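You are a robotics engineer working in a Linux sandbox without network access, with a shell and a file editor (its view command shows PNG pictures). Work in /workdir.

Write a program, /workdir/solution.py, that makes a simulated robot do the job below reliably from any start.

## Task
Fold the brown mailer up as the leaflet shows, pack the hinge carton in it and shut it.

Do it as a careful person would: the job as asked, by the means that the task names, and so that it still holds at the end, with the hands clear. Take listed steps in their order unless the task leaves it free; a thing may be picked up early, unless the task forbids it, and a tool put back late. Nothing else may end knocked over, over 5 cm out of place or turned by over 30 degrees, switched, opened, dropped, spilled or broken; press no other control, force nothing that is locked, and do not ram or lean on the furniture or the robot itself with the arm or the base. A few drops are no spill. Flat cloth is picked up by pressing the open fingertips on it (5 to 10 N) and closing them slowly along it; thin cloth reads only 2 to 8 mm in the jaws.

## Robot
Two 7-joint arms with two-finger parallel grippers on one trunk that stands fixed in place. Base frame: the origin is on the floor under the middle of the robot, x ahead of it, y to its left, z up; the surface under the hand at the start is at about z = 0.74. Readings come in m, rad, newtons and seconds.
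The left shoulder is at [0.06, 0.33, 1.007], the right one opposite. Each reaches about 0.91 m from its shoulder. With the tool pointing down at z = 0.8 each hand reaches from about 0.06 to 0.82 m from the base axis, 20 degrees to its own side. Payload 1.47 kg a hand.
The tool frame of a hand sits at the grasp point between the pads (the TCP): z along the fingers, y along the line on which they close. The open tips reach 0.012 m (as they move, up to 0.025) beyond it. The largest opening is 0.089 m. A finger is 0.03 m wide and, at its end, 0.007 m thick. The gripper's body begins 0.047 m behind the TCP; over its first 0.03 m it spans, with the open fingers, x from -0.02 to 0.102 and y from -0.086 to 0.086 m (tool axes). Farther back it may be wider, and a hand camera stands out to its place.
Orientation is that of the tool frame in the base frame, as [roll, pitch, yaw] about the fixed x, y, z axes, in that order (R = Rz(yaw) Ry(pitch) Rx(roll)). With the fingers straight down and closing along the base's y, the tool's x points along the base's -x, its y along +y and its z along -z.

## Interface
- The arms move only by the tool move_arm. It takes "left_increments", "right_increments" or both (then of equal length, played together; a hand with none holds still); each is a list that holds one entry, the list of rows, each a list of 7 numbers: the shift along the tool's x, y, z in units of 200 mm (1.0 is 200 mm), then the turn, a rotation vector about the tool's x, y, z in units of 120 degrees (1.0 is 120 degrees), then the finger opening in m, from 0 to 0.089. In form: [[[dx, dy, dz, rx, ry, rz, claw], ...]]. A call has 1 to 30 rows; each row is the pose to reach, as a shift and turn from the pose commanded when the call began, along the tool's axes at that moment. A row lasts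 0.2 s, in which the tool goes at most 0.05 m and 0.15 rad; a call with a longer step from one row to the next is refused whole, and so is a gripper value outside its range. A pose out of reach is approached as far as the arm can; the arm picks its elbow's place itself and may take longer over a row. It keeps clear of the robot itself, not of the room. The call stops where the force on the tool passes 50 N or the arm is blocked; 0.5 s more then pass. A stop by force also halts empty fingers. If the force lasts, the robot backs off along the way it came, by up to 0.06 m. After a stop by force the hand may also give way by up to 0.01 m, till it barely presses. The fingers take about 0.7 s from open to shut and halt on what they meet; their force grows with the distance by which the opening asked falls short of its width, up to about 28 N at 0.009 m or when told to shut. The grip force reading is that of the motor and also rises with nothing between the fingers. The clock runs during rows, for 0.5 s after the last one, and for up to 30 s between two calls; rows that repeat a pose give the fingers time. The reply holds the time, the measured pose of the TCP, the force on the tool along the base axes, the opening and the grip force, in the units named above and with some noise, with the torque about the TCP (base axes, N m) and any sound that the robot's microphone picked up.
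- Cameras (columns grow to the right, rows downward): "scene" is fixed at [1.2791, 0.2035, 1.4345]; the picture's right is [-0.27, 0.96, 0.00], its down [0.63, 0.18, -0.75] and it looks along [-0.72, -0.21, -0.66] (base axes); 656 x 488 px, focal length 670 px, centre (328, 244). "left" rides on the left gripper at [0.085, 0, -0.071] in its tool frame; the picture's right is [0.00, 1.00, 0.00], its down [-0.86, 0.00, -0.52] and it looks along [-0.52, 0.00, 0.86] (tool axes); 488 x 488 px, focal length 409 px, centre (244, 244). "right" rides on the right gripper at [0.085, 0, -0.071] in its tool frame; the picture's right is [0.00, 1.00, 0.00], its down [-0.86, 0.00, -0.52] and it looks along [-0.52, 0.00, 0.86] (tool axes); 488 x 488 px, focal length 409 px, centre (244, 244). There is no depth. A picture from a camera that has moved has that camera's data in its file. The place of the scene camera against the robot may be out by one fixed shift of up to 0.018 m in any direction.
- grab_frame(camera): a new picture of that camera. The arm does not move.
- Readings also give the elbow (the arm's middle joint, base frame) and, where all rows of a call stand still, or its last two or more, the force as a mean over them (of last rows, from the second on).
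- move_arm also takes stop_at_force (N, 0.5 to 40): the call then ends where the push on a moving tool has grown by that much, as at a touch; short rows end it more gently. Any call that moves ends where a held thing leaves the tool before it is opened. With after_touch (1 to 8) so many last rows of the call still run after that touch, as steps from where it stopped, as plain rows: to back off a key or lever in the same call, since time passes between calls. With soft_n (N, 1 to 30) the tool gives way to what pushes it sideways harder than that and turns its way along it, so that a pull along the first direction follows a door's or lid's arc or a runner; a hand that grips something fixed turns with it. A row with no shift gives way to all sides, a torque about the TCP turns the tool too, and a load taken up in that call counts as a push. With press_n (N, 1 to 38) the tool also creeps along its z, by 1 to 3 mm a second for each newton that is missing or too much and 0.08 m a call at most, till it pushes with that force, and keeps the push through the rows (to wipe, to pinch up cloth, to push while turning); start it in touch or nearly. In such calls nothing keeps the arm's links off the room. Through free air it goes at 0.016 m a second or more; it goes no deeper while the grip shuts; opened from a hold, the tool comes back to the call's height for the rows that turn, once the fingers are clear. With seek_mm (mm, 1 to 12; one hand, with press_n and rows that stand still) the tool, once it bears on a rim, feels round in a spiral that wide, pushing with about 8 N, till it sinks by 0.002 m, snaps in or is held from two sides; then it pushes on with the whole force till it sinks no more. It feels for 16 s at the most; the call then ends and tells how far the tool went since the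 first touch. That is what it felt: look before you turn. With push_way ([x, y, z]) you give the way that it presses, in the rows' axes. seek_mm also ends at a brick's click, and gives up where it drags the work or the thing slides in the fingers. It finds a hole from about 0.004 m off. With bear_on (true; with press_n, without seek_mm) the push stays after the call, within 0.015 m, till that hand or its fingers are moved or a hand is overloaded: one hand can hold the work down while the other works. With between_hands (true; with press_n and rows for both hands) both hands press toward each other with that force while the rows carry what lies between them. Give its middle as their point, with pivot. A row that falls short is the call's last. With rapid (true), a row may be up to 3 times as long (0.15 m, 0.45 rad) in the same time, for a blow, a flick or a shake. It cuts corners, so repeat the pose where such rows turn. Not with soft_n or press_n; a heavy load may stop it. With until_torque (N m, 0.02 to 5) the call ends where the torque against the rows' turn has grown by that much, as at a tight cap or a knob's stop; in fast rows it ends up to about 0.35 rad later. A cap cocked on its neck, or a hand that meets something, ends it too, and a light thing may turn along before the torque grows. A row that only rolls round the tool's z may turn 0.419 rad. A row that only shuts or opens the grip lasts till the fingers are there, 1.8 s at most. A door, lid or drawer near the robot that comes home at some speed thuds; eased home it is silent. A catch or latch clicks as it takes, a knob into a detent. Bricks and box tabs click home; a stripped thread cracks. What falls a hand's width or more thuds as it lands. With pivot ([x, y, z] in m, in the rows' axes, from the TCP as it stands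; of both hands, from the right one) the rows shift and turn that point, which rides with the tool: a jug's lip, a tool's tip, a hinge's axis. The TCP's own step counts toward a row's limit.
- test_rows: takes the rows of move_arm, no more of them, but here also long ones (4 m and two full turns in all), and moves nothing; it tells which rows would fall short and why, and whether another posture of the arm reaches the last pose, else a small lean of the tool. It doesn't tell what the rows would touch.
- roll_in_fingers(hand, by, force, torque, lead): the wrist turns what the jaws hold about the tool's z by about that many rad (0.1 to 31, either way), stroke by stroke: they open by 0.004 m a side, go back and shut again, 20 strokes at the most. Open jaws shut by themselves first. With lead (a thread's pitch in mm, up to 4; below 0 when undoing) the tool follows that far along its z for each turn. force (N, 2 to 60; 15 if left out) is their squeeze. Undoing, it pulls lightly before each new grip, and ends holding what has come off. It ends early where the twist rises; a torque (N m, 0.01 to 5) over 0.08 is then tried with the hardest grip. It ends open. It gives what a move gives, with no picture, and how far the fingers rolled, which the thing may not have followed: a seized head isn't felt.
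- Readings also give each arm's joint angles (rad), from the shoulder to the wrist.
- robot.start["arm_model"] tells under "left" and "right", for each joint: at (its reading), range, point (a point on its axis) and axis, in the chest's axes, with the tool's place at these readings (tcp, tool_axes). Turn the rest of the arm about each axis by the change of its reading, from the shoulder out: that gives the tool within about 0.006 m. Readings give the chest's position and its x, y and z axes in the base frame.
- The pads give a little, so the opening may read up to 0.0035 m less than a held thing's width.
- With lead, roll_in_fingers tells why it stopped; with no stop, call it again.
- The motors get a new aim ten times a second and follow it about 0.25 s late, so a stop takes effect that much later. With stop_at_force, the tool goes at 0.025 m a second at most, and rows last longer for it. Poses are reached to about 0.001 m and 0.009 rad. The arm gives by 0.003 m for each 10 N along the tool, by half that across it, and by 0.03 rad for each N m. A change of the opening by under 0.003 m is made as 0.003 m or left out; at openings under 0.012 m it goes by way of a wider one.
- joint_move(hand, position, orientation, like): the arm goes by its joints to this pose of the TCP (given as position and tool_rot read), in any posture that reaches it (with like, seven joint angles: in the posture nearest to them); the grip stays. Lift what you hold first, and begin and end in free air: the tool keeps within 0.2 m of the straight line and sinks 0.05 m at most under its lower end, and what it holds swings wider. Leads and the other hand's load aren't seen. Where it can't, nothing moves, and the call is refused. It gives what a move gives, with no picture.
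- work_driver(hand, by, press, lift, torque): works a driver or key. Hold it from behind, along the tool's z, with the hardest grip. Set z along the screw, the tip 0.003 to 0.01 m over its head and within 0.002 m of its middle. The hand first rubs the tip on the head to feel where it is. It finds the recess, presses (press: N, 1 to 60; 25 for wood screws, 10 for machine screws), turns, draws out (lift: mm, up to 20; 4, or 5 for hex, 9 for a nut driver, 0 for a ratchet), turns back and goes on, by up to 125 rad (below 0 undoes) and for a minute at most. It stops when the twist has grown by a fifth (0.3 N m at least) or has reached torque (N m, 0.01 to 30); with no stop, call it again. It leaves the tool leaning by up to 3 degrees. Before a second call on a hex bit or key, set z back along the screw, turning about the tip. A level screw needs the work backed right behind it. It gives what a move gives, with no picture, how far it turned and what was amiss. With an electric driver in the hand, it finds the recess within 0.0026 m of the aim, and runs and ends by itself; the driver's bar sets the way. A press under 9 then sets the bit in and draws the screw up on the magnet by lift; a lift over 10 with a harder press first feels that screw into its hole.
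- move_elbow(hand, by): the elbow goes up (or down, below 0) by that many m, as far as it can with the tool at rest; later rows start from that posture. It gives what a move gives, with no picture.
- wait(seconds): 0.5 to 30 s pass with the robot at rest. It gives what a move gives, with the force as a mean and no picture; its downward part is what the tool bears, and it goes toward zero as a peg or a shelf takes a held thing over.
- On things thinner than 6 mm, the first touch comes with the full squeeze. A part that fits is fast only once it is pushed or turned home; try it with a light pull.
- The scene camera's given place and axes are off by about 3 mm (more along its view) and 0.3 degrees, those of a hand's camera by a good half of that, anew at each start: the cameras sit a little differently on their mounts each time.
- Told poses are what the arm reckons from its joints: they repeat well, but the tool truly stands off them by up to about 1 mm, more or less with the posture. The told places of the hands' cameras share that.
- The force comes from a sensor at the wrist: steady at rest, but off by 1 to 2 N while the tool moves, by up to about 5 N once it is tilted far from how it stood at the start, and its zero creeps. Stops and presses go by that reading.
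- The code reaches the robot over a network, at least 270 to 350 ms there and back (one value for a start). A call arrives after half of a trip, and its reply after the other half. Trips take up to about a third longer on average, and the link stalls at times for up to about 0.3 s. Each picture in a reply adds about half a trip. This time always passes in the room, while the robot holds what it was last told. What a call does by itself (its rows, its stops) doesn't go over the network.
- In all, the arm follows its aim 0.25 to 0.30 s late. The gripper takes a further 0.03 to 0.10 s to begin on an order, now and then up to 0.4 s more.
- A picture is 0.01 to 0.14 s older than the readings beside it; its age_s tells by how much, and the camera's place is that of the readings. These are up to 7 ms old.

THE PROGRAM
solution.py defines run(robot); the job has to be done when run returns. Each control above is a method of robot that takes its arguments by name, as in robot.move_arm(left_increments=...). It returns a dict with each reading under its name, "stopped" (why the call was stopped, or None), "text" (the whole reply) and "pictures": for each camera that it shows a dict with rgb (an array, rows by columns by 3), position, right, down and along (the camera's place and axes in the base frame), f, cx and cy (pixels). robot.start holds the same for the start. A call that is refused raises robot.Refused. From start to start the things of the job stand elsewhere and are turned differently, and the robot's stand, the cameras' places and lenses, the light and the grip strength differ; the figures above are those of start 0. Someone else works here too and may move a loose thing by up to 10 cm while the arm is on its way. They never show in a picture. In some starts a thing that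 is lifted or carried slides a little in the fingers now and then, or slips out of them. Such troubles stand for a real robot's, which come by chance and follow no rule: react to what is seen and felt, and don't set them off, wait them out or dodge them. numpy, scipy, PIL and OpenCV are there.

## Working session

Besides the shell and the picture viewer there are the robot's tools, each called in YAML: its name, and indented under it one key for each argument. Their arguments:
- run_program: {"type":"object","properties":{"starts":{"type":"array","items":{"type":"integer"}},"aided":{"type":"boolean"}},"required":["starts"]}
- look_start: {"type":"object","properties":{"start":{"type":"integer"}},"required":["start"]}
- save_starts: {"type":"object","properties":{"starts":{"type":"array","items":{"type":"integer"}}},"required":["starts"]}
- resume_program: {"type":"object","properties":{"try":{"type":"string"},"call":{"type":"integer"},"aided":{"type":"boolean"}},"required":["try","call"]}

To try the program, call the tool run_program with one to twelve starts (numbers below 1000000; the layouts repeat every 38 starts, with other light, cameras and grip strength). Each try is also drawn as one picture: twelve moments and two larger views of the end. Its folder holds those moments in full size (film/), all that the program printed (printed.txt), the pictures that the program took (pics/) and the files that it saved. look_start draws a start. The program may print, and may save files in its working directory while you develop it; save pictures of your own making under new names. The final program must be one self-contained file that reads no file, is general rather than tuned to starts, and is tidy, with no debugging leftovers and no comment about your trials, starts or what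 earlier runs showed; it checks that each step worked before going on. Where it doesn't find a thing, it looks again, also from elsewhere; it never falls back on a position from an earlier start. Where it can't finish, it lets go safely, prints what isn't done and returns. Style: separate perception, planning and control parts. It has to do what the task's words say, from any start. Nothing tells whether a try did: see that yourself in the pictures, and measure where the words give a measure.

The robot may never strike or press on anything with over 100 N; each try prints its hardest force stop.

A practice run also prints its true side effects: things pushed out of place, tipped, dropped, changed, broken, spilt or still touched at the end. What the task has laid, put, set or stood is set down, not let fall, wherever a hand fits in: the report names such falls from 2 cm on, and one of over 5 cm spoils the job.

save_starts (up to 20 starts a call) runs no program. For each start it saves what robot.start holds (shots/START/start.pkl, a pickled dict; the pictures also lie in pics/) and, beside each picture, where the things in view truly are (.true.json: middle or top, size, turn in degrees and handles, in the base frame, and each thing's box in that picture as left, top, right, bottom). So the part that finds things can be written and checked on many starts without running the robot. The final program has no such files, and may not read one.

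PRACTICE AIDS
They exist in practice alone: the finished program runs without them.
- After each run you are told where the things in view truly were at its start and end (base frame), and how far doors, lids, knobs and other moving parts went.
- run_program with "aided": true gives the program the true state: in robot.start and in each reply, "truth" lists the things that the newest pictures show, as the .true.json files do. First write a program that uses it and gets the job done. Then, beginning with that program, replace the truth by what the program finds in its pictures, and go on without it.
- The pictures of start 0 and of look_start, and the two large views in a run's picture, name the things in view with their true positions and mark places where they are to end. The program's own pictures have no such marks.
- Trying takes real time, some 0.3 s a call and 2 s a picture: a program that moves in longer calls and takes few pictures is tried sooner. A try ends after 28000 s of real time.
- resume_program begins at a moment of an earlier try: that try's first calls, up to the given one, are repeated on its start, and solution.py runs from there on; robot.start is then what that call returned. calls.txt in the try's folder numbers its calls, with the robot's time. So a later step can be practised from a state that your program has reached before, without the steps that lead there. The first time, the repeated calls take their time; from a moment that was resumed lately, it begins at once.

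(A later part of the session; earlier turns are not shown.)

View /workdir/pics/m.png

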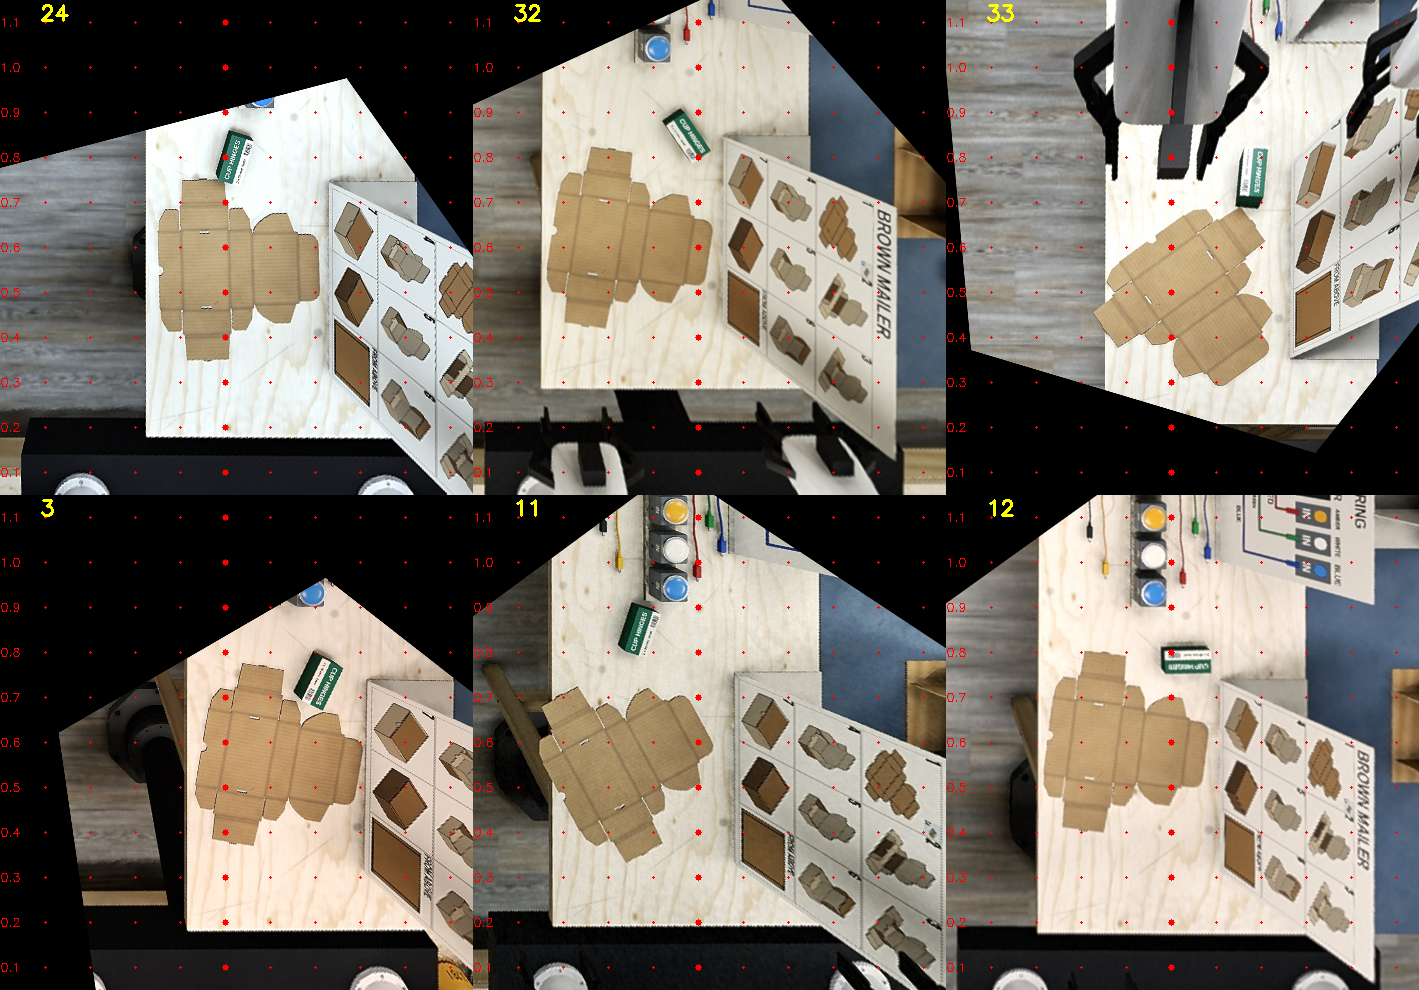

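```bash
cd /workdir; ls; cat dev/lib0.py; cat dev/e3.py
```

```text
dev
pics
runs
shots
solution.py
start0
import numpy as np, cv2, pickle, json
np.set_printoptions(precision=2,suppress=True,linewidth=200)
from scipy.spatial.transform import Rotation as Rot
def rpy2R(r): return Rot.from_euler('xyz', r).as_matrix()
def R2rpy(R): return Rot.from_matrix(R).as_euler('xyz')
def rv(v): return Rot.from_rotvec(v).as_matrix()
def unit(v):
    v=np.asarray(v,float); return v/np.linalg.norm(v)
def frame(z,x):
    z=unit(z); x=np.asarray(x,float); x=unit(x-z*(x@z)); return np.c_[x,np.cross(z,x),z]
class Bot:
    def __init__(s,robot):
        s.r=robot; s.last=robot.start; s.p={}; s.R={}; s.g={}
        for h in ('left','right'):
            s.p[h]=np.array(s.last[h+'_position']); s.R[h]=rpy2R(s.last[h+'_tool_rot']); s.g[h]=min(0.089,s.last[h+'_opening'])
    def rows(s,h,poses):
        out=[]
        for p,R,g in poses:
            d=s.R[h].T@(p-s.p[h])/0.2; w=Rot.from_matrix(s.R[h].T@R).as_rotvec()/np.radians(120)
            out.append([*map(float,d),*map(float,w),float(g)])
        return out
    def play(s,plans,**kw):
        n=max(len(v) for v in plans.values())
        plans={h:v+[v[-1]]*(n-len(v)) for h,v in plans.items()}
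        for i in range(0,n,30):
            a={h+'_increments':[s.rows(h,v[i:i+30])] for h,v in plans.items()}
            s.last=s.r.move_arm(**a,**kw)
            for h,v in plans.items():
                s.p[h],s.R[h],s.g[h]=v[i:i+30][-1]
            if s.last['stopped']:
                print('STOP',s.last['stopped'][11:70])
                for h in plans:
                    s.p[h]=np.array(s.last[h+'_position']); s.R[h]=rpy2R(s.last[h+'_tool_rot'])
                break
        return s.last
    def line(s,h,p=None,R=None,g=None,step=0.04,astep=0.13,frm=None,n=None):
        p0,R0,g0=frm or (s.p[h],s.R[h],s.g[h])
        p=p0 if p is None else np.array(p,float); R=R0 if R is None else R; g=g0 if g is None else g
        w=Rot.from_matrix(R0.T@R).as_rotvec()
        n=n or max(1,int(np.ceil(max(np.linalg.norm(p-p0)/step,np.linalg.norm(w)/astep))))
        return [(p0+(p-p0)*k/n,R0@rv(w*k/n),g) for k in range(1,n+1)]
    def go(s,h,p=None,R=None,g=None,step=0.04,astep=0.13,n=None,**kw):
        return s.play({h:s.line(h,p,R,g,step,astep,n=n)},**kw)
    def look(s,h,cam,target,up):
        a=unit(np.array(target)-cam); d=-np.array(up,float); d=unit(d-a*(d@a)); r=np.cross(d,a)
        Ct=np.c_[[0,1,0],[-0.8558,0,-0.5173],[-0.5173,0,0.8558]]
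        R=np.c_[r,d,a]@Ct.T
        U,_,V=np.linalg.svd(R); R=U@V
        return np.array(cam)-R@np.array([0.085,0,-0.071]),R
class Kin:
    def __init__(s,start,h):
        m=start['arm_model'][h]; s.at=np.array(m['at']); s.rng=np.array(m['range'])
        C=np.array(start['chest axes']).T; c=np.array(start['chest position'])
        s.pt=np.array(m['point'])@C.T+c; s.ax=np.array(m['axis'])@C.T; s.ax/=np.linalg.norm(s.ax,axis=1)[:,None]
        s.tcp=C@np.array(m['tcp'])+c; s.R0=C@np.array(m['tool_axes']).T
        U,_,V=np.linalg.svd(s.R0); s.R0=U@V
        s.K=[np.array([[0,-a[2],a[1]],[a[2],0,-a[0]],[-a[1],a[0],0]]) for a in s.ax]; s.K2=[k@k for k in s.K]
    def fk(s,q):
        R=np.eye(3);t=np.zeros(3);P=[];A=[]
        for i in range(7):
            P.append(R@s.pt[i]+t);A.append(R@s.ax[i]); d=q[i]-s.at[i]
            Ri=np.eye(3)+np.sin(d)*s.K[i]+(1-np.cos(d))*s.K2[i]
            t=t+R@(s.pt[i]-Ri@s.pt[i]);R=R@Ri
        return R@s.tcp+t,R@s.R0,np.array(P),np.array(A)
    def ik(s,p,R,q0,ref=None,w=None,it=60):
        q=np.array(q0,float)
        for k in range(it):
            pp,RR,P,A=s.fk(q); J=np.r_[np.cross(A,pp-P).T,A.T*0.3]
            e=np.r_[p-pp,0.3*Rot.from_matrix(R@RR.T).as_rotvec()]
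            Ji=J.T@np.linalg.inv(J@J.T+1e-5*np.eye(6)); dq=Ji@e
            if ref is not None and k<it-8: dq+=(np.eye(7)-Ji@J)@((ref-q)*w)*0.5
            dq*=min(1,0.4/max(1e-9,abs(dq).max()))
            q=np.clip(q+dq,s.rng[:,0]+0.03,s.rng[:,1]-0.03)
            if abs(dq).max()<1e-4: break
        return q,np.linalg.norm(e)
    def upright(s,p,R):
        best=None
        az=np.arctan2(p[1]-s.pt[0,1],p[0]-s.pt[0,0])*s.ax[0,2]
        for q7 in (-2.2,0,2.2):
            ref=np.array([az,0.2,0,1.3,0,1.1,q7])
            q,e=s.ik(p,R,ref,ref,np.array([0.3,0,1,0,0.3,0,0]))
            c=e*1000+abs(q[2])+0.3*abs(q[4])
            if best is None or c<best[0]: best=(c,q,e)
        return best[1],best[2]
def jm(b,h,p,R):
    k=Kin(b.r.start,h) if not hasattr(b,'kin') else b.kin[h]
    q,e=k.upright(np.array(p),R)
    b.last=b.r.joint_move(hand=h,position=[float(x) for x in p],orientation=[float(x) for x in R2rpy(R)],like=[float(x) for x in q])
    b.p[h]=np.array(p,float);b.R[h]=R
    print(h,'jm',np.round(q,2),round(e,4),'->',b.last[h+'_joint angles'],b.last['stopped'],b.last['clock'])
def ext(g): return 0.0105+np.sqrt(0.055**2-(g/2-0.009)**2)-0.04204
def truth(b,cams=('scene',)):
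    T={}
    for c in cams:
        r=b.r.grab_frame(camera=c)
        for t in r.get('truth',[]): T[t['name'].replace('brown mailer ','')]=t
    return T
def show(b,tag,cams=('scene',)):
    T=truth(b,cams); m=T.get('brown mailer',{})
    print(tag,'t=%.1f'%b.last['clock'],m.get('centre'),m.get('yaw'),m.get('tilt'),{k:t['now'] for k,t in T.items() if abs(t.get('now',0))>0.5})
    return T
def FF(b,h): return np.array(b.last[h+'_contact_force'])
class Box:
    def __init__(s,x,y,yaw):
        s.o=np.array([x,y,0.74]); s.R=rv([0,0,yaw])
    def P(s,p): return s.o+s.R@np.array(p,float)/1000
    def pose(s,pt,z,x,tip=(0,0,0),g=0.0):
        R=s.R@frame(z,x)
        return s.P(pt)-R@(np.array(tip)/1000+[0,0,ext(g)]),R,g
    def loc(s,b,h,tip=(0,0,0)):
        R=rpy2R(b.last[h+'_tool_rot'])
        return np.round(s.R.T@(np.array(b.last[h+'_position'])+R@(np.array(tip)/1000+[0,0,ext(b.g[h])])-s.o)*1000,1)
def sd(a): return np.sin(np.radians(a))
def cd(a): return np.cos(np.radians(a))
def run(robot):
    b=Bot(robot); B=Box(0.5663,0.0593,np.radians(1.3))
    H=lambda z:B.pose([0,-2,z],[0,0.25,-1],[0,-1,0],g=0.08)
    p,R,g=H(200)
    jm(b,'right',p,R)
    b.go('right',*H(15))
    for z in (5,-10):
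        b.go('right',*H(z),n=4)
        print(z,B.loc(b,'right'),FF(b,'right'))
    X=[1,0,0]  # tool y = -v
    tip=(0,7,0); U=0
    p,R,g=B.pose([U,112,200],[0,0,-1],X,tip); jm(b,'left',p,R)
    b.go('left',*B.pose([U,112,10],[0,0,-1],X,tip))
    b.go('left',*B.pose([U,108,-0.5],[0,0,-1],X,tip),n=4)
    z0=-0.5
    b.go('left',*B.pose([U,94,z0],[0,0,-1],X,tip),n=6)
    def P(th,d): return B.pose([U,51.5+51*cd(th)-d,z0+51*sd(th)],[0,0,-1],X,tip)
    for th in (6,12,18,24,30,36,45):
        b.play({'left':b.line('left',*P(th,8.5),n=4)})
        print(th,B.loc(b,'left',tip),FF(b,'left'),end=' '); show(b,'')
    def P2(th,r=40,a=45): return B.pose([U,51.5+r*cd(th)+1.5*sd(th),1.5+r*sd(th)-1.5*cd(th)],[0,-sd(a),-cd(a)],X,tip)
    cur=50
    for top in (60,90,110,130):
        b.play({'left':b.line('left',*P2(cur),step=0.004,astep=0.06)+[P2(t) for t in range(cur,top+1,5)]+[P2(top)]*3})
        print(top,B.loc(b,'left',tip),FF(b,'left'),end=' '); show(b,'held')
        cur=max(25,top-70)
        b.play({'left':[P2(t) for t in range(top,cur-1,-5)]})
        print(FF(b,'left'),end=' ');show(b,'free')
    robot.wait(seconds=10); show(b,'later')
```

View /workdir/start0/pics/000_scene.png

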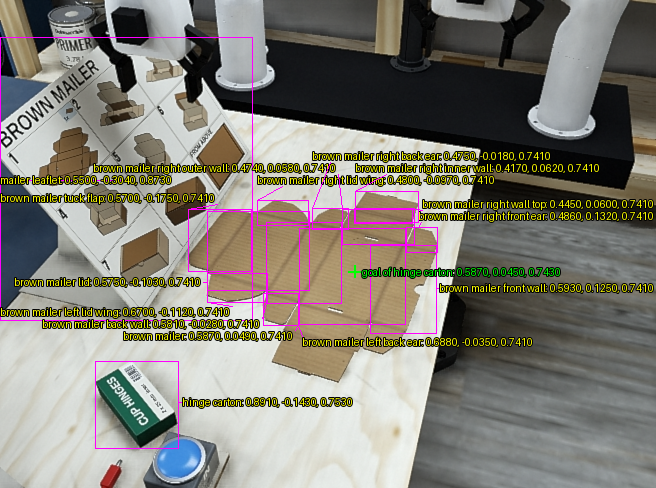

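```bash
cd /workdir; ls pics runs runs/*/pics | head -100; ls dev; cat shots/24/pics/000_scene.true.json | head -60
```

```text
pics:
all0.png
all1.png
all2.png
all3.png
m.png
rect.png

runs:
003_start24
004_start24
005_start24
006_start24
007_start24
008_start24
009_start24
010_start24

runs/003_start24/pics:
000_left.json
000_left.png
000_right.json
000_right.png
000_scene.json
000_scene.png
004_left.json
004_left.png
006_left.json
006_left.png
008_left.json
008_left.png
011_left.json
011_left.png
014_left.json
014_left.png
016_left.json
016_left.png
018_left.json
018_left.png
021_left.json
021_left.png
023_left.json
023_left.png
026_left.json
026_left.png

runs/004_start24/pics:
000_left.json
000_left.png
000_right.json
000_right.png
000_scene.json
000_scene.png
003_left.json
003_left.png
006_left.json
006_left.png
008_left.json
008_left.png
010_left.json
010_left.png
013_left.json
013_left.png
015_left.json
015_left.png
017_left.json
017_left.png
020_left.json
020_left.png
022_left.json
022_left.png
028_left.json
028_left.png
034_left.json
034_left.png
037_left.json
037_left.png
039_left.json
039_left.png
042_left.json
042_left.png
045_left.json
045_left.png
048_left.json
048_left.png
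050_left.json
050_left.png
054_left.json
054_left.png
057_left.json
057_left.png

runs/005_start24/pics:
000_left.json
000_left.png
000_right.json
000_right.png
000_scene.json
000_scene.png
005_left.json
e1.py
e2.py
e3.py
lib0.py
mont.py
rect.py
rect2.py
t1.py
t2.py
{"time_s": 0.0, "things": [{"name": "brown mailer", "centre": [0.566, 0.059, 0.741], "size": [0.176, 0.103, 0.003], "yaw": -179.0, "tilt": 0, "foot_top_z": [0.74, 0.743], "box": [282, 241, 371, 334]}, {"name": "hinge carton", "centre": [0.816, -0.001, 0.753], "size": [0.1, 0.05, 0.026], "yaw": -17.0, "tilt": 0, "foot_top_z": [0.74, 0.766], "box": [198, 368, 276, 453]}, {"name": "brown mailer inside", "top": [0.567, 0.055, 0.743], "size": [0.132, 0.076], "yaw": -179.0}, {"name": "mailer leaflet", "centre": [0.55, -0.304, 0.873], "size": [0.42, 0.193, 0.265], "yaw": 180.0, "tilt": 0, "foot_top_z": [0.74, 1.005], "box": [0, 32, 224, 347]}, {"name": "brown mailer right front ear", "centre": [0.457, 0.132, 0.741], "handles": [[0.44, 0.128, 0.741]], "moves": "turns", "axis": [-0.02, 1.0, 0.0], "pivot": [0.48, 0.135, 0.741], "now": -0.0, "shut_open": [90.0, 0.0], "box": [372, 233, 400, 257]}, {"name": "brown mailer right wall top", "centre": [0.424, 0.056, 0.741], "moves": "turns", "axis": [-0.02, 1.0, 0.0], "pivot": [0.427, 0.056, 0.741], "now": -0.0, "shut_open": [90.0, 0.0], "box": [320, 218, 375, 229]}, {"name": "brown mailer right inner wall", "centre": [0.396, 0.055, 0.741], "handles": [[0.378, 0.055, 0.741]], "moves": "turns", "axis": [-0.02, 1.0, 0.0], "pivot": [0.42, 0.056, 0.741], "now": 0.0, "shut_open": [90.0, 0.0], "box": [321, 200, 378, 227]}, {"name": "brown mailer right outer wall", "centre": [0.452, 0.057, 0.741], "moves": "turns", "axis": [-0.02, 1.0, 0.0], "pivot": [0.478, 0.057, 0.741], "now": -0.0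, "shut_open": [90.0, 0.0], "box": [311, 220, 377, 251]}, {"name": "brown mailer front wall", "centre": [0.565, 0.136, 0.741], "moves": "turns", "axis": [1.0, 0.02, 0.0], "pivot": [0.565, 0.111, 0.741], "now": 0.0, "shut_open": [90.0, 0.0], "box": [350, 252, 400, 340]}, {"name": "brown mailer right lid wing", "centre": [0.475, -0.096, 0.741], "handles": [[0.459, -0.107, 0.741]], "moves": "turns", "axis": [-0.02, 1.0, 0.0], "pivot": [0.493, -0.093, 0.741], "now": 0.0, "shut_open": [90.0, 0.0], "box": [230, 217, 280, 240]}, {"name": "brown mailer tuck flap", "centre": [0.572, -0.165, 0.741], "handles": [[0.572, -0.179, 0.741]], "moves": "turns", "axis": [-1.0, -0.02, 0.0], "pivot": [0.571, -0.143, 0.741], "now": -0.0, "shut_open": [90.0, 0.0], "box": [171, 230, 225, 296]}, {"name": "brown mailer right back ear", "centre": [0.461, -0.019, 0.741], "handles": [[0.444, -0.015, 0.741]], "moves": "turns", "axis": [-0.02, 1.0, 0.0], "pivot": [0.483, -0.02, 0.741], "now": 0.0, "shut_open": [90.0, 0.0], "box": [284, 220, 315, 241]}, {"name": "brown mailer lid", "centre": [0.57, -0.093, 0.741], "moves": "turns", "axis": [-1.0, -0.02, 0.0], "pivot": [0.569, -0.043, 0.741], "now": -0.0, "shut_open": [90.0, 0.0], "box": [192, 231, 281, 310]}, {"name": "brown mailer back wall", "centre": [0.568, -0.018, 0.741], "moves": "turns", "axis": [-1.0, -0.02, 0.0], "pivot": [0.568, 0.008, 0.741], "now": -0.0, "shut_open": [90.0, 0.0], "box": [251, 237, 311, 321]}, {"name": "brown mailer left front ear", "centre": [0.672, 0.138, 0.741], "handles": [[0.689, 0.134, 0.741]], "moves": "turns", "axis": [0.02, -1.0, 0.0], "pivot": [0.649, 0.139, 0.741], "now": -0.0, "shut_open": [90.0, 0.0], "box": [346, 333, 382, 364]}, {"name": "brown mailer left lid wing", "centre": [0.665, -0.092, 0.741], "handles":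 [[0.681, -0.102, 0.741]], "moves": "turns", "axis": [0.02, -1.0, 0.0], "pivot": [0.647, -0.09, 0.741], "now": 0.0, "shut_open": [90.0, 0.0], "box": [195, 299, 251, 326]}]}
```

```bash
cd /workdir; python dev/mont.py 3 1 runs/003_start24/pics/004_left.png runs/003_start24/pics/006_left.png runs/003_start24/pics/008_left.png runs/003_start24/pics/011_left.png runs/003_start24/pics/014_left.png runs/003_start24/pics/016_left.png; cat dev/mont.py
```

```text
import sys
from PIL import Image, ImageDraw
def mont(files,out,cols=3,scale=1.0,crop=None):
    ims=[Image.open(f).convert('RGB') for f in files]
    if crop: ims=[i.crop(crop) for i in ims]
    ims=[i.resize((int(i.width*scale),int(i.height*scale)),Image.LANCZOS) for i in ims]
    w=max(i.width for i in ims);h=max(i.height for i in ims)
    W=Image.new('RGB',(w*min(cols,len(ims)),h*((len(ims)+cols-1)//cols)))
    for k,i in enumerate(ims):
        d=ImageDraw.Draw(i); d.rectangle((0,0,120,11),fill=(0,0,0)); d.text((2,0),files[k].split('/')[-1][:-4],fill=(255,255,0))
        W.paste(i,(w*(k%cols),h*(k//cols)))
    W.save(out)
if __name__=='__main__':
    mont(sys.argv[3:],'/workdir/pics/m.png',int(sys.argv[1]),float(sys.argv[2]))
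```

View /workdir/pics/m.png

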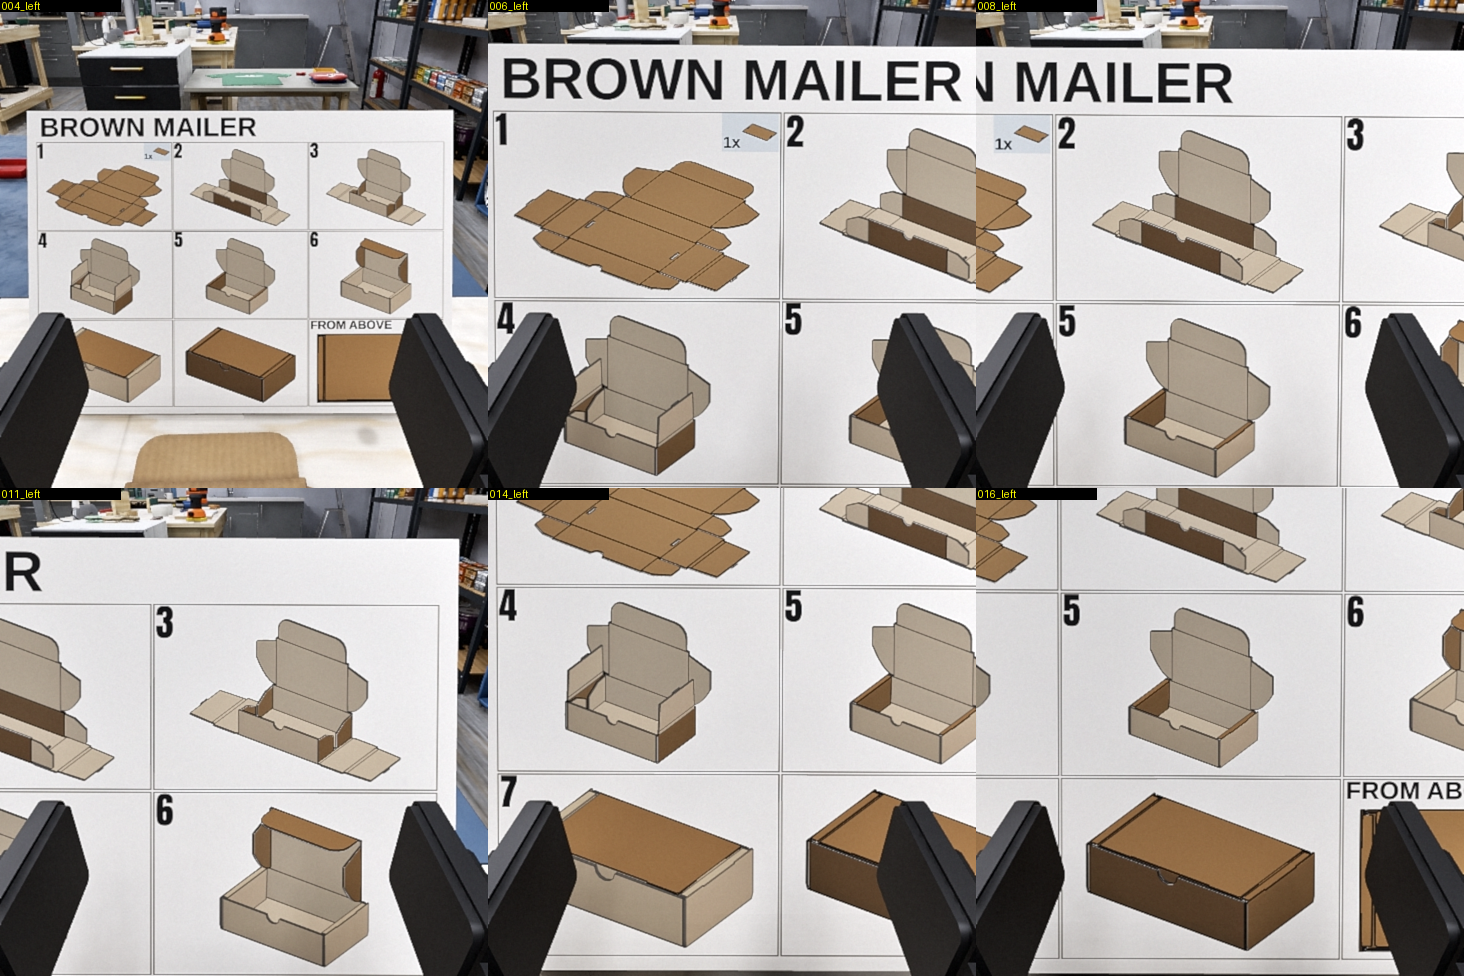

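```bash
cd /workdir; python - <<'E'
import pickle,numpy as np
s=pickle.load(open('shots/24/start.pkl','rb'))
m=s['arm_model']['left']
for k in m: print(k,np.round(m[k],3).tolist())
print(s.keys())
E
cat runs/010_start24/calls.txt | head -12; ls runs/010_start24
```

```text
at [1.547, -0.654, -0.927, 2.167, -0.514, 1.429, -2.328]
range [[-3.054, 3.054], [-2.025, 2.059], [-3.054, 3.054], [-0.052, 3.159], [-3.054, 3.054], [-1.658, 3.107], [-3.054, 3.054]]
point [[0.06, 0.33, 0.0], [0.06, 0.33, 0.0], [0.056, 0.508, 0.232], [0.098, 0.484, 0.252], [0.365, 0.257, 0.269], [0.365, 0.257, 0.269], [0.417, 0.202, 0.172]]
axis [[0.0, 0.0, -1.0], [1.0, 0.024, 0.0], [0.015, -0.609, -0.793], [0.585, 0.649, -0.487], [-0.679, 0.72, 0.143], [0.727, 0.686, 0.0], [0.002, -0.002, 1.0]]
1 5.9 s joint_move
2 7.8 s move_arm
3 9.4 s move_arm
4 11.6 s move_arm
5 15.6 s joint_move
6 18.3 s move_arm
7 20.7 s move_arm
8 22.8 s move_arm
9 24.4 s move_arm
10 24.8 s grab_frame
11 26.6 s move_arm
12 27.0 s grab_frame
calls.txt
film
film.png
pics
printed.txt
solution.pyTraceback (most recent call last):
  File "<stdin>", line 4, in <module>
    return _wrapfunc(a, 'round', decimals=decimals, out=out)
    return _wrapit(obj, method, *args, **kwds)
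    result = getattr(arr, method)(*args, **kwds)
numpy._core._exceptions._UFuncOutputCastingError: Cannot cast ufunc 'multiply' output from dtype('float64') to dtype('bool') with casting rule 'same_kind'
```

```bash
mkdir -p /workdir/src; cd /workdir; cat > src/a_geom.py <<'E'
import cv2
import numpy as np
from scipy.spatial.transform import Rotation

# ----------------------------------------------------------------------------------------------
# Geometry. Lengths are in mm and angles in degrees; a pose is a 4 x 4 matrix.
# ----------------------------------------------------------------------------------------------

X, Y, Z = np.eye(3)


def sin(angle):
    return np.sin(np.radians(angle))


def cos(angle):
    return np.cos(np.radians(angle))


def wrap(angle, period=360.0):
    return (angle + period / 2) % period - period / 2


def unit(vector):
    vector = np.asarray(vector, float)
    return vector / np.linalg.norm(vector)


def pose(rotation=None, position=(0, 0, 0)):
    result = np.eye(4)
    if rotation is not None:
        result[:3, :3] = rotation
    result[:3, 3] = position
    return result


def shift(vector):
    return pose(None, vector)


def turn(axis, angle, about=(0, 0, 0)):
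    """The motion that turns things by `angle` about the line along the unit `axis` through `about`."""
    x, y, z = axis
    cross = np.array([[0, -z, y], [z, 0, -x], [-y, x, 0]], float)
    rotation = np.eye(3) + sin(angle) * cross + (1 - cos(angle)) * cross @ cross
    return pose(rotation, np.asarray(about, float) - rotation @ about)


def inverse(frame):
    return pose(frame[:3, :3].T, -frame[:3, :3].T @ frame[:3, 3])


def apply(frame, points):
    return np.asarray(points, float) @ frame[:3, :3].T + frame[:3, 3]


def axes(z, x):
    """The rotation whose z axis is along `z` and whose x axis is as near to `x` as can be."""
    z = unit(z)
    x = unit(np.asarray(x, float) - z * (z @ x))
    return np.column_stack([x, np.cross(z, x), z])


def rotation_vector(rotation):
    return Rotation.from_matrix(rotation).as_rotvec()


def blend(first, second, share):
    spin = rotation_vector(first[:3, :3].T @ second[:3, :3])
    return pose(first[:3, :3] @ Rotation.from_rotvec(spin * share).as_matrix(),
                first[:3, 3] + share * (second[:3, 3] - first[:3, 3]))


def steps(first, last, step):
    """Evenly spaced values from `first` to `last`, both included, at most `step` apart."""
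    return np.linspace(first, last, max(2, int(np.ceil(abs(last - first) / step)) + 1))


def heading(vector):
    return np.degrees(np.arctan2(vector[1], vector[0]))


def bearing(angle):
    return np.array([cos(angle), sin(angle), 0.0])
E
cat > src/b_model.py <<'E'


# ----------------------------------------------------------------------------------------------
# The mailer. Its frame lies on the table under the middle of its floor: x runs along the floor,
# y points to the front wall and z up. The two ends are called +1 and -1 after the sign of x.
# ----------------------------------------------------------------------------------------------

TABLE = 740.0
CARD = 3.0
HALF_LENGTH, HALF_WIDTH, WALL = 88.3, 51.5, 51.0
EAR_HINGE, EAR = 84.7, 47.3
TOP_HINGE, INNER_HINGE, SIDE_END = 139.5, 146.0, 194.0
LID_HINGE, TUCK_HINGE, TUCK_END = -102.5, -202.0, -246.0
WING_HINGE, WING = 77.0, 41.0


def _mirrored(half):
    return half + [(-x, y) for x, y in half[::-1]]


def _panels():
    """Name -> (parent, point on the crease, way from the crease into the panel, outline) in the flat blank."""
    panels = {
        'floor': (None, None, None, _mirrored([(HALF_LENGTH, -HALF_WIDTH), (HALF_LENGTH, HALF_WIDTH)])),
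        'front': ('floor', (0, HALF_WIDTH), Y,
                  _mirrored([(86, HALF_WIDTH), (86, 102.3), (11, 102.3), (8, 94.5), (3, 91.7)])),
        'back': ('floor', (0, -HALF_WIDTH), -Y, _mirrored([(86, LID_HINGE), (86, -HALF_WIDTH)])),
        'lid': ('back', (0, LID_HINGE), -Y, _mirrored([(WING_HINGE, TUCK_HINGE), (WING_HINGE, LID_HINGE)])),
        'tuck': ('lid', (0, TUCK_HINGE), -Y,
                 _mirrored([(54, TUCK_END), (63, -243.6), (69.6, -237), (72, -228), (72, TUCK_HINGE)])),
    }
    ear = [(EAR_HINGE, 53.5), (127, 53.5), (132, 58), (132, 84), (107, 99.5), (EAR_HINGE, 99.5)]
    wing = [(WING_HINGE, -195), (118, -179), (118, -145), (114.9, -129.3), (106, -116), (92.7, -107.1),
            (WING_HINGE, -104)]
    for end in (1, -1):
        def place(points, side=1):
            return [(end * x, side * y) for x, y in points]

        def strip(near, far, half_near, half_far):
            return place([(near, -half_near), (far, -half_far), (far, half_far), (near, half_near)])

        panels['front ear', end] = ('front', (end * EAR_HINGE, 0), end * X, place(ear))
        panels['back ear', end] = ('back', (end * EAR_HINGE, 0), end * X, place(ear, -1))
        panels['wing', end] = ('lid', (end * WING_HINGE, 0), end * X, place(wing))
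        panels['outer', end] = ('floor', (end * HALF_LENGTH, 0), end * X, strip(HALF_LENGTH, TOP_HINGE, 52, 52))
        panels['top', end] = (('outer', end), (end * TOP_HINGE, 0), end * X, strip(TOP_HINGE, INNER_HINGE, 52, 52))
        panels['inner', end] = (('top', end), (end * INNER_HINGE, 0), end * X, strip(INNER_HINGE, SIDE_END, 48, 45))
    return panels


PANELS = _panels()


def crease(name, angle):
    """The motion of a panel against its parent when their crease is folded by `angle`."""
    _, point, way, _ = PANELS[name]
    return turn(np.cross(way, Z), angle, (*point, CARD / 2))


class Mailer:
    """Where the mailer stands and how far each of its creases is folded."""

    def __init__(self, x, y, yaw, angles=None):
        self.x, self.y, self.yaw = x, y, yaw
        self.angles = {name: 0.0 for name in PANELS if name != 'floor'} | dict(angles or {})

    def copy(self, angles=None):
        return Mailer(self.x, self.y, self.yaw, self.angles | dict(angles or {}))

    @property
    def frame(self):
        return shift((self.x, self.y, TABLE)) @ turn(Z, self.yaw)

    def panel(self, name, angle=None):
        """Takes points of the flat blank to where they are on this panel, in the mailer's frame."""
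        if name == 'floor':
            return np.eye(4)
        return self.panel(PANELS[name][0]) @ crease(name, self.angles[name] if angle is None else angle)

    def outline(self, name, level=CARD / 2):
        flat = np.array([(x, y, level) for x, y in PANELS[name][3]])
        return apply(self.frame @ self.panel(name), flat)
E
cat > src/c_arm.py <<'E'


# ----------------------------------------------------------------------------------------------
# The arms. A stop is a pose of the TCP with an opening of the fingers.
# ----------------------------------------------------------------------------------------------

HANDS = ('left', 'right')
PAD = 7.0
WIDE = 88.0


def finger_reach(opening):
    """How far the fingertips stand out beyond the TCP."""
    return np.sqrt(55.0 ** 2 - (opening / 2 - 9.0) ** 2) - 31.5


def stop(point, z, x, opening=0.0, spot=(0, 0, 0)):
    """The stop that puts `spot` (tool axes, from the middle between the fingertips) at `point`."""
    rotation = axes(z, x)
    return pose(rotation, point - rotation @ (np.asarray(spot, float) + finger_reach(opening) * Z)), opening


def moved(motion, stops):
    return [(motion @ frame, opening) for frame, opening in stops]


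def rows_through(begin, stops, stride=45.0, swing=8.0):
    """Stops close enough to be rows; a stop that repeats the last one is kept as a pause."""
    rows = []
    for end in stops:
        way = np.linalg.norm(end[0][:3, 3] - begin[0][:3, 3])
        angle = np.degrees(np.linalg.norm(rotation_vector(begin[0][:3, :3].T @ end[0][:3, :3])))
        count = max(1, int(np.ceil(max(way / stride, angle / swing) - 1e-6)))
        rows += [(blend(begin[0], end[0], k / count), begin[1] + (end[1] - begin[1]) * k / count)
                 for k in range(1, count + 1)]
        begin = end
    return rows


class Kinematics:
    def __init__(self, start, hand):
        model = start['arm_model'][hand]
        chest = pose(np.array(start['chest axes']).T, 1000 * np.array(start['chest position']))
        self.home = np.array(model['at'])
        self.limits = np.array(model['range'])
        self.points = apply(chest, 1000 * np.array(model['point']))
        self.axes = np.array([unit(chest[:3, :3] @ axis) for axis in model['axis']])
        tool = np.array(model['tool_axes'])
        self.tool = chest @ pose(axes(tool[2], tool[0]), 1000 * np.array(model['tcp']))
        self.shoulder = self.points[0]

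    def forward(self, joints):
        """The tool's pose, and a point on each joint's axis with that axis."""
        motion, points, directions = np.eye(4), [], []
        for point, axis, change in zip(self.points, self.axes, np.degrees(joints - self.home)):
            points.append(apply(motion, point))
            directions.append(motion[:3, :3] @ axis)
            motion = motion @ turn(axis, change, point)
        return motion @ self.tool, np.array(points), np.array(directions)

    def solve(self, target, joints, wish=None, rounds=40):
        """Joints near the given ones for a pose, drawn toward `wish`, and the miss in mm."""
        pull = np.array([0.15, 0, 0.5, 0, 0.15, 0, 0])
        for done in range(rounds):
            tool, points, directions = self.forward(joints)
            jacobian = np.vstack([np.cross(directions, tool[:3, 3] - points).T, 300 * directions.T])
            miss = np.concatenate([target[:3, 3] - tool[:3, 3],
                                   300 * rotation_vector(target[:3, :3] @ tool[:3, :3].T)])
            back = jacobian.T @ np.linalg.inv(jacobian @ jacobian.T + 10 * np.eye(6))
            change = back @ miss
            if wish is not None and done < rounds - 8:
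                change += (np.eye(7) - back @ jacobian) @ ((wish - joints) * pull)
            size = abs(change).max()
            if size < 1e-3:
                break
            joints = np.clip(joints + change * min(1, 0.4 / size), self.limits[:, 0] + 0.05, self.limits[:, 1] - 0.05)
        return joints, np.linalg.norm(miss)

    def posture(self, target):
        """Joints for a pose with the elbow up and the wrist as little twisted as can be, and the miss."""
        toward = np.radians(heading(target[:3, 3] - self.shoulder)) * self.axes[0, 2]
        found = []
        for roll in (-2.2, 0.0, 2.2):
            wish = np.array([toward, 0.2, 0, 1.3, 0, 1.1, roll])
            found.append(self.solve(target, wish, wish))
        return min(found, key=lambda one: one[1] + abs(one[0][2]) + 0.3 * abs(one[0][4]))


class Arms:
    """Sends the arms along stops and keeps track of what they were last told and what they read."""

    def __init__(self, robot):
        self.robot = robot
        self.reply = robot.start
        self.kinematics = {hand: Kinematics(robot.start, hand) for hand in HANDS}
        self.told = {hand: (self.tool(hand), min(WIDE, self.opening(hand))) for hand in HANDS}

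    def tool(self, hand):
        rotation = Rotation.from_euler('xyz', self.reply[hand + '_tool_rot']).as_matrix()
        return pose(rotation, 1000 * np.array(self.reply[hand + '_position']))

    def opening(self, hand):
        return 1000 * self.reply[hand + '_opening']

    def force(self, hand):
        return np.array(self.reply[hand + '_contact_force'])

    def joints(self, hand):
        return np.array(self.reply[hand + '_joint angles'])

    def play(self, rows, **options):
        """Plays rows of one hand or both ({hand: rows}); False where the robot stopped early."""
        count = max(len(some) for some in rows.values())
        rows = {hand: some + some[-1:] * (count - len(some)) for hand, some in rows.items()}
        for first in range(0, count, 30):
            part = {hand: some[first:first + 30] for hand, some in rows.items()}
            increments = {hand + '_increments': [[self._row(hand, *row) for row in some]]
                          for hand, some in part.items()}
            self.reply = self.robot.move_arm(**increments, **options)
            for hand, some in part.items():
                self.told[hand] = (self.tool(hand), some[-1][1]) if self.reply['stopped'] else some[-1]
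            if self.reply['stopped']:
                return False
        return True

    def _row(self, hand, frame, opening):
        step = inverse(self.told[hand][0]) @ frame
        spin = np.degrees(rotation_vector(step[:3, :3]))
        return [float(value) for value in (*step[:3, 3] / 200, *spin / 120, opening / 1000)]

    def move(self, hand, stops, stride=45.0, swing=8.0, **options):
        return self.play({hand: rows_through(self.told[hand], stops, stride, swing)}, **options)

    def jump(self, hand, frame):
        """Goes by the joints to a pose, with the elbow up."""
        joints, _ = self.kinematics[hand].posture(frame)
        self.reply = self.robot.joint_move(
            hand=hand, position=(frame[:3, 3] / 1000).tolist(), like=joints.tolist(),
            orientation=Rotation.from_matrix(frame[:3, :3]).as_euler('xyz').tolist())
        self.told[hand] = (self.tool(hand) if self.reply['stopped'] else frame, self.told[hand][1])
E
cat > dev/aid.py <<'E'


# ---------------- practice helpers
import pickle, json
np.set_printoptions(precision=1,suppress=True,linewidth=200)
TN={'front wall':'front','back wall':'back','lid':'lid','tuck flap':'tuck'}
for e_,w_ in ((1,'left'),(-1,'right')):
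    for a_,b_ in (('front ear','front ear'),('back ear','back ear'),('outer wall','outer'),('wall top','top'),('inner wall','inner'),('lid wing','wing')): TN[w_+' '+a_]=(b_,e_)
def short(n): return n if isinstance(n,str) else ''.join(w[0] for w in n[0].split())+('+' if n[1]>0 else '-')
def from_truth(things,old=None):
    T={t['name'].replace('brown mailer ',''):t for t in things}
    m=old.copy() if old else Mailer(0,0,0)
    for k,t in T.items():
        if k in TN: m.angles[TN[k]]=t['now']
    if 'brown mailer' in T:
        t=T['brown mailer']; m.x,m.y,m.yaw=t['centre'][0]*1000,t['centre'][1]*1000,wrap(t['yaw']+180); m.tilt=t['tilt']
    else: m.tilt=None
    m.T=T
    return m
class Aid:
    def __init__(s,robot,start=None):
        if 'arm_model' not in robot.start:
            s0=pickle.load(open('/workdir/shots/%d/start.pkl'%start,'rb')); robot.start['arm_model']=s0['arm_model']
        s.r=robot; s.a=Arms(robot); s.m=None
    def see(s,tag='',cams=('scene',),quiet=False):
        th=[]
        for c in cams: th+=s.r.grab_frame(camera=c).get('truth',[])
        s.m=m=from_truth(th,s.m)
        if not quiet: print(tag,'t=%.0f'%s.a.reply['clock'],'(%.0f %.0f %.0f t%s)'%(m.x,m.y,m.yaw,m.tilt),' '.join('%s=%.0f'%(short(k),v) for k,v in m.angles.items() if abs(v)>1))
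        return m
    def st(s,h,m=None):
        m=m or s.m; I=inverse(m.frame); T=s.a.tool(h); g=s.a.opening(h)
        txt=s.a.reply['text']; extra=''
        for w in ('short','click','thud','crack'):
            if w in txt: extra+=' ['+txt[max(0,txt.find(w)-50):txt.find(w)+50].replace('\n',' ')+']'
        return '%s tip%s F%s g%.0f'%(h[0],apply(I@T,(0,0,finger_reach(g))),I[:3,:3]@s.a.force(h),g)+(' STOP '+s.a.reply['stopped'][:60] if s.a.reply['stopped'] else '')+extra
E
cat > dev/e4.py <<'E'
def run(robot):
    D=Aid(robot,24); a=D.a; m=D.see('start')
    h='left'
    S=lambda z:moved(m.frame,[stop((0,0,z),-Z,-Y,WIDE)])[0]
    a.jump(h,S(150)[0]); a.move(h,[S(20)]); a.move(h,[S(-5)],stride=6); print(D.st(h))
    T0=a.told[h][0]
    a.move(h,[(shift((-60,30,0))@T0,WIDE)],stride=10); print(D.st(h)); D.see('drag')
    T0=a.told[h][0]; c=T0[:3,3]
    for k in (20,40):
        a.move(h,[(turn(Z,k,c)@T0,WIDE)],swing=4); print(D.st(h)); D.see('turn %d'%k)
    T0=a.told[h][0]
    a.move(h,[(shift((-60,30,0))@turn(Z,30,c)@T0,WIDE)],stride=10); print(D.st(h)); D.see('both')
E
cat > mk.sh <<'E'
#!/bin/sh
cd /workdir; cat src/[a-y]_*.py dev/aid.py dev/$1.py > solution.py; python -c "import solution"
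E
chmod +x mk.sh; ./mk.sh e4
```

```text
(no output)
```

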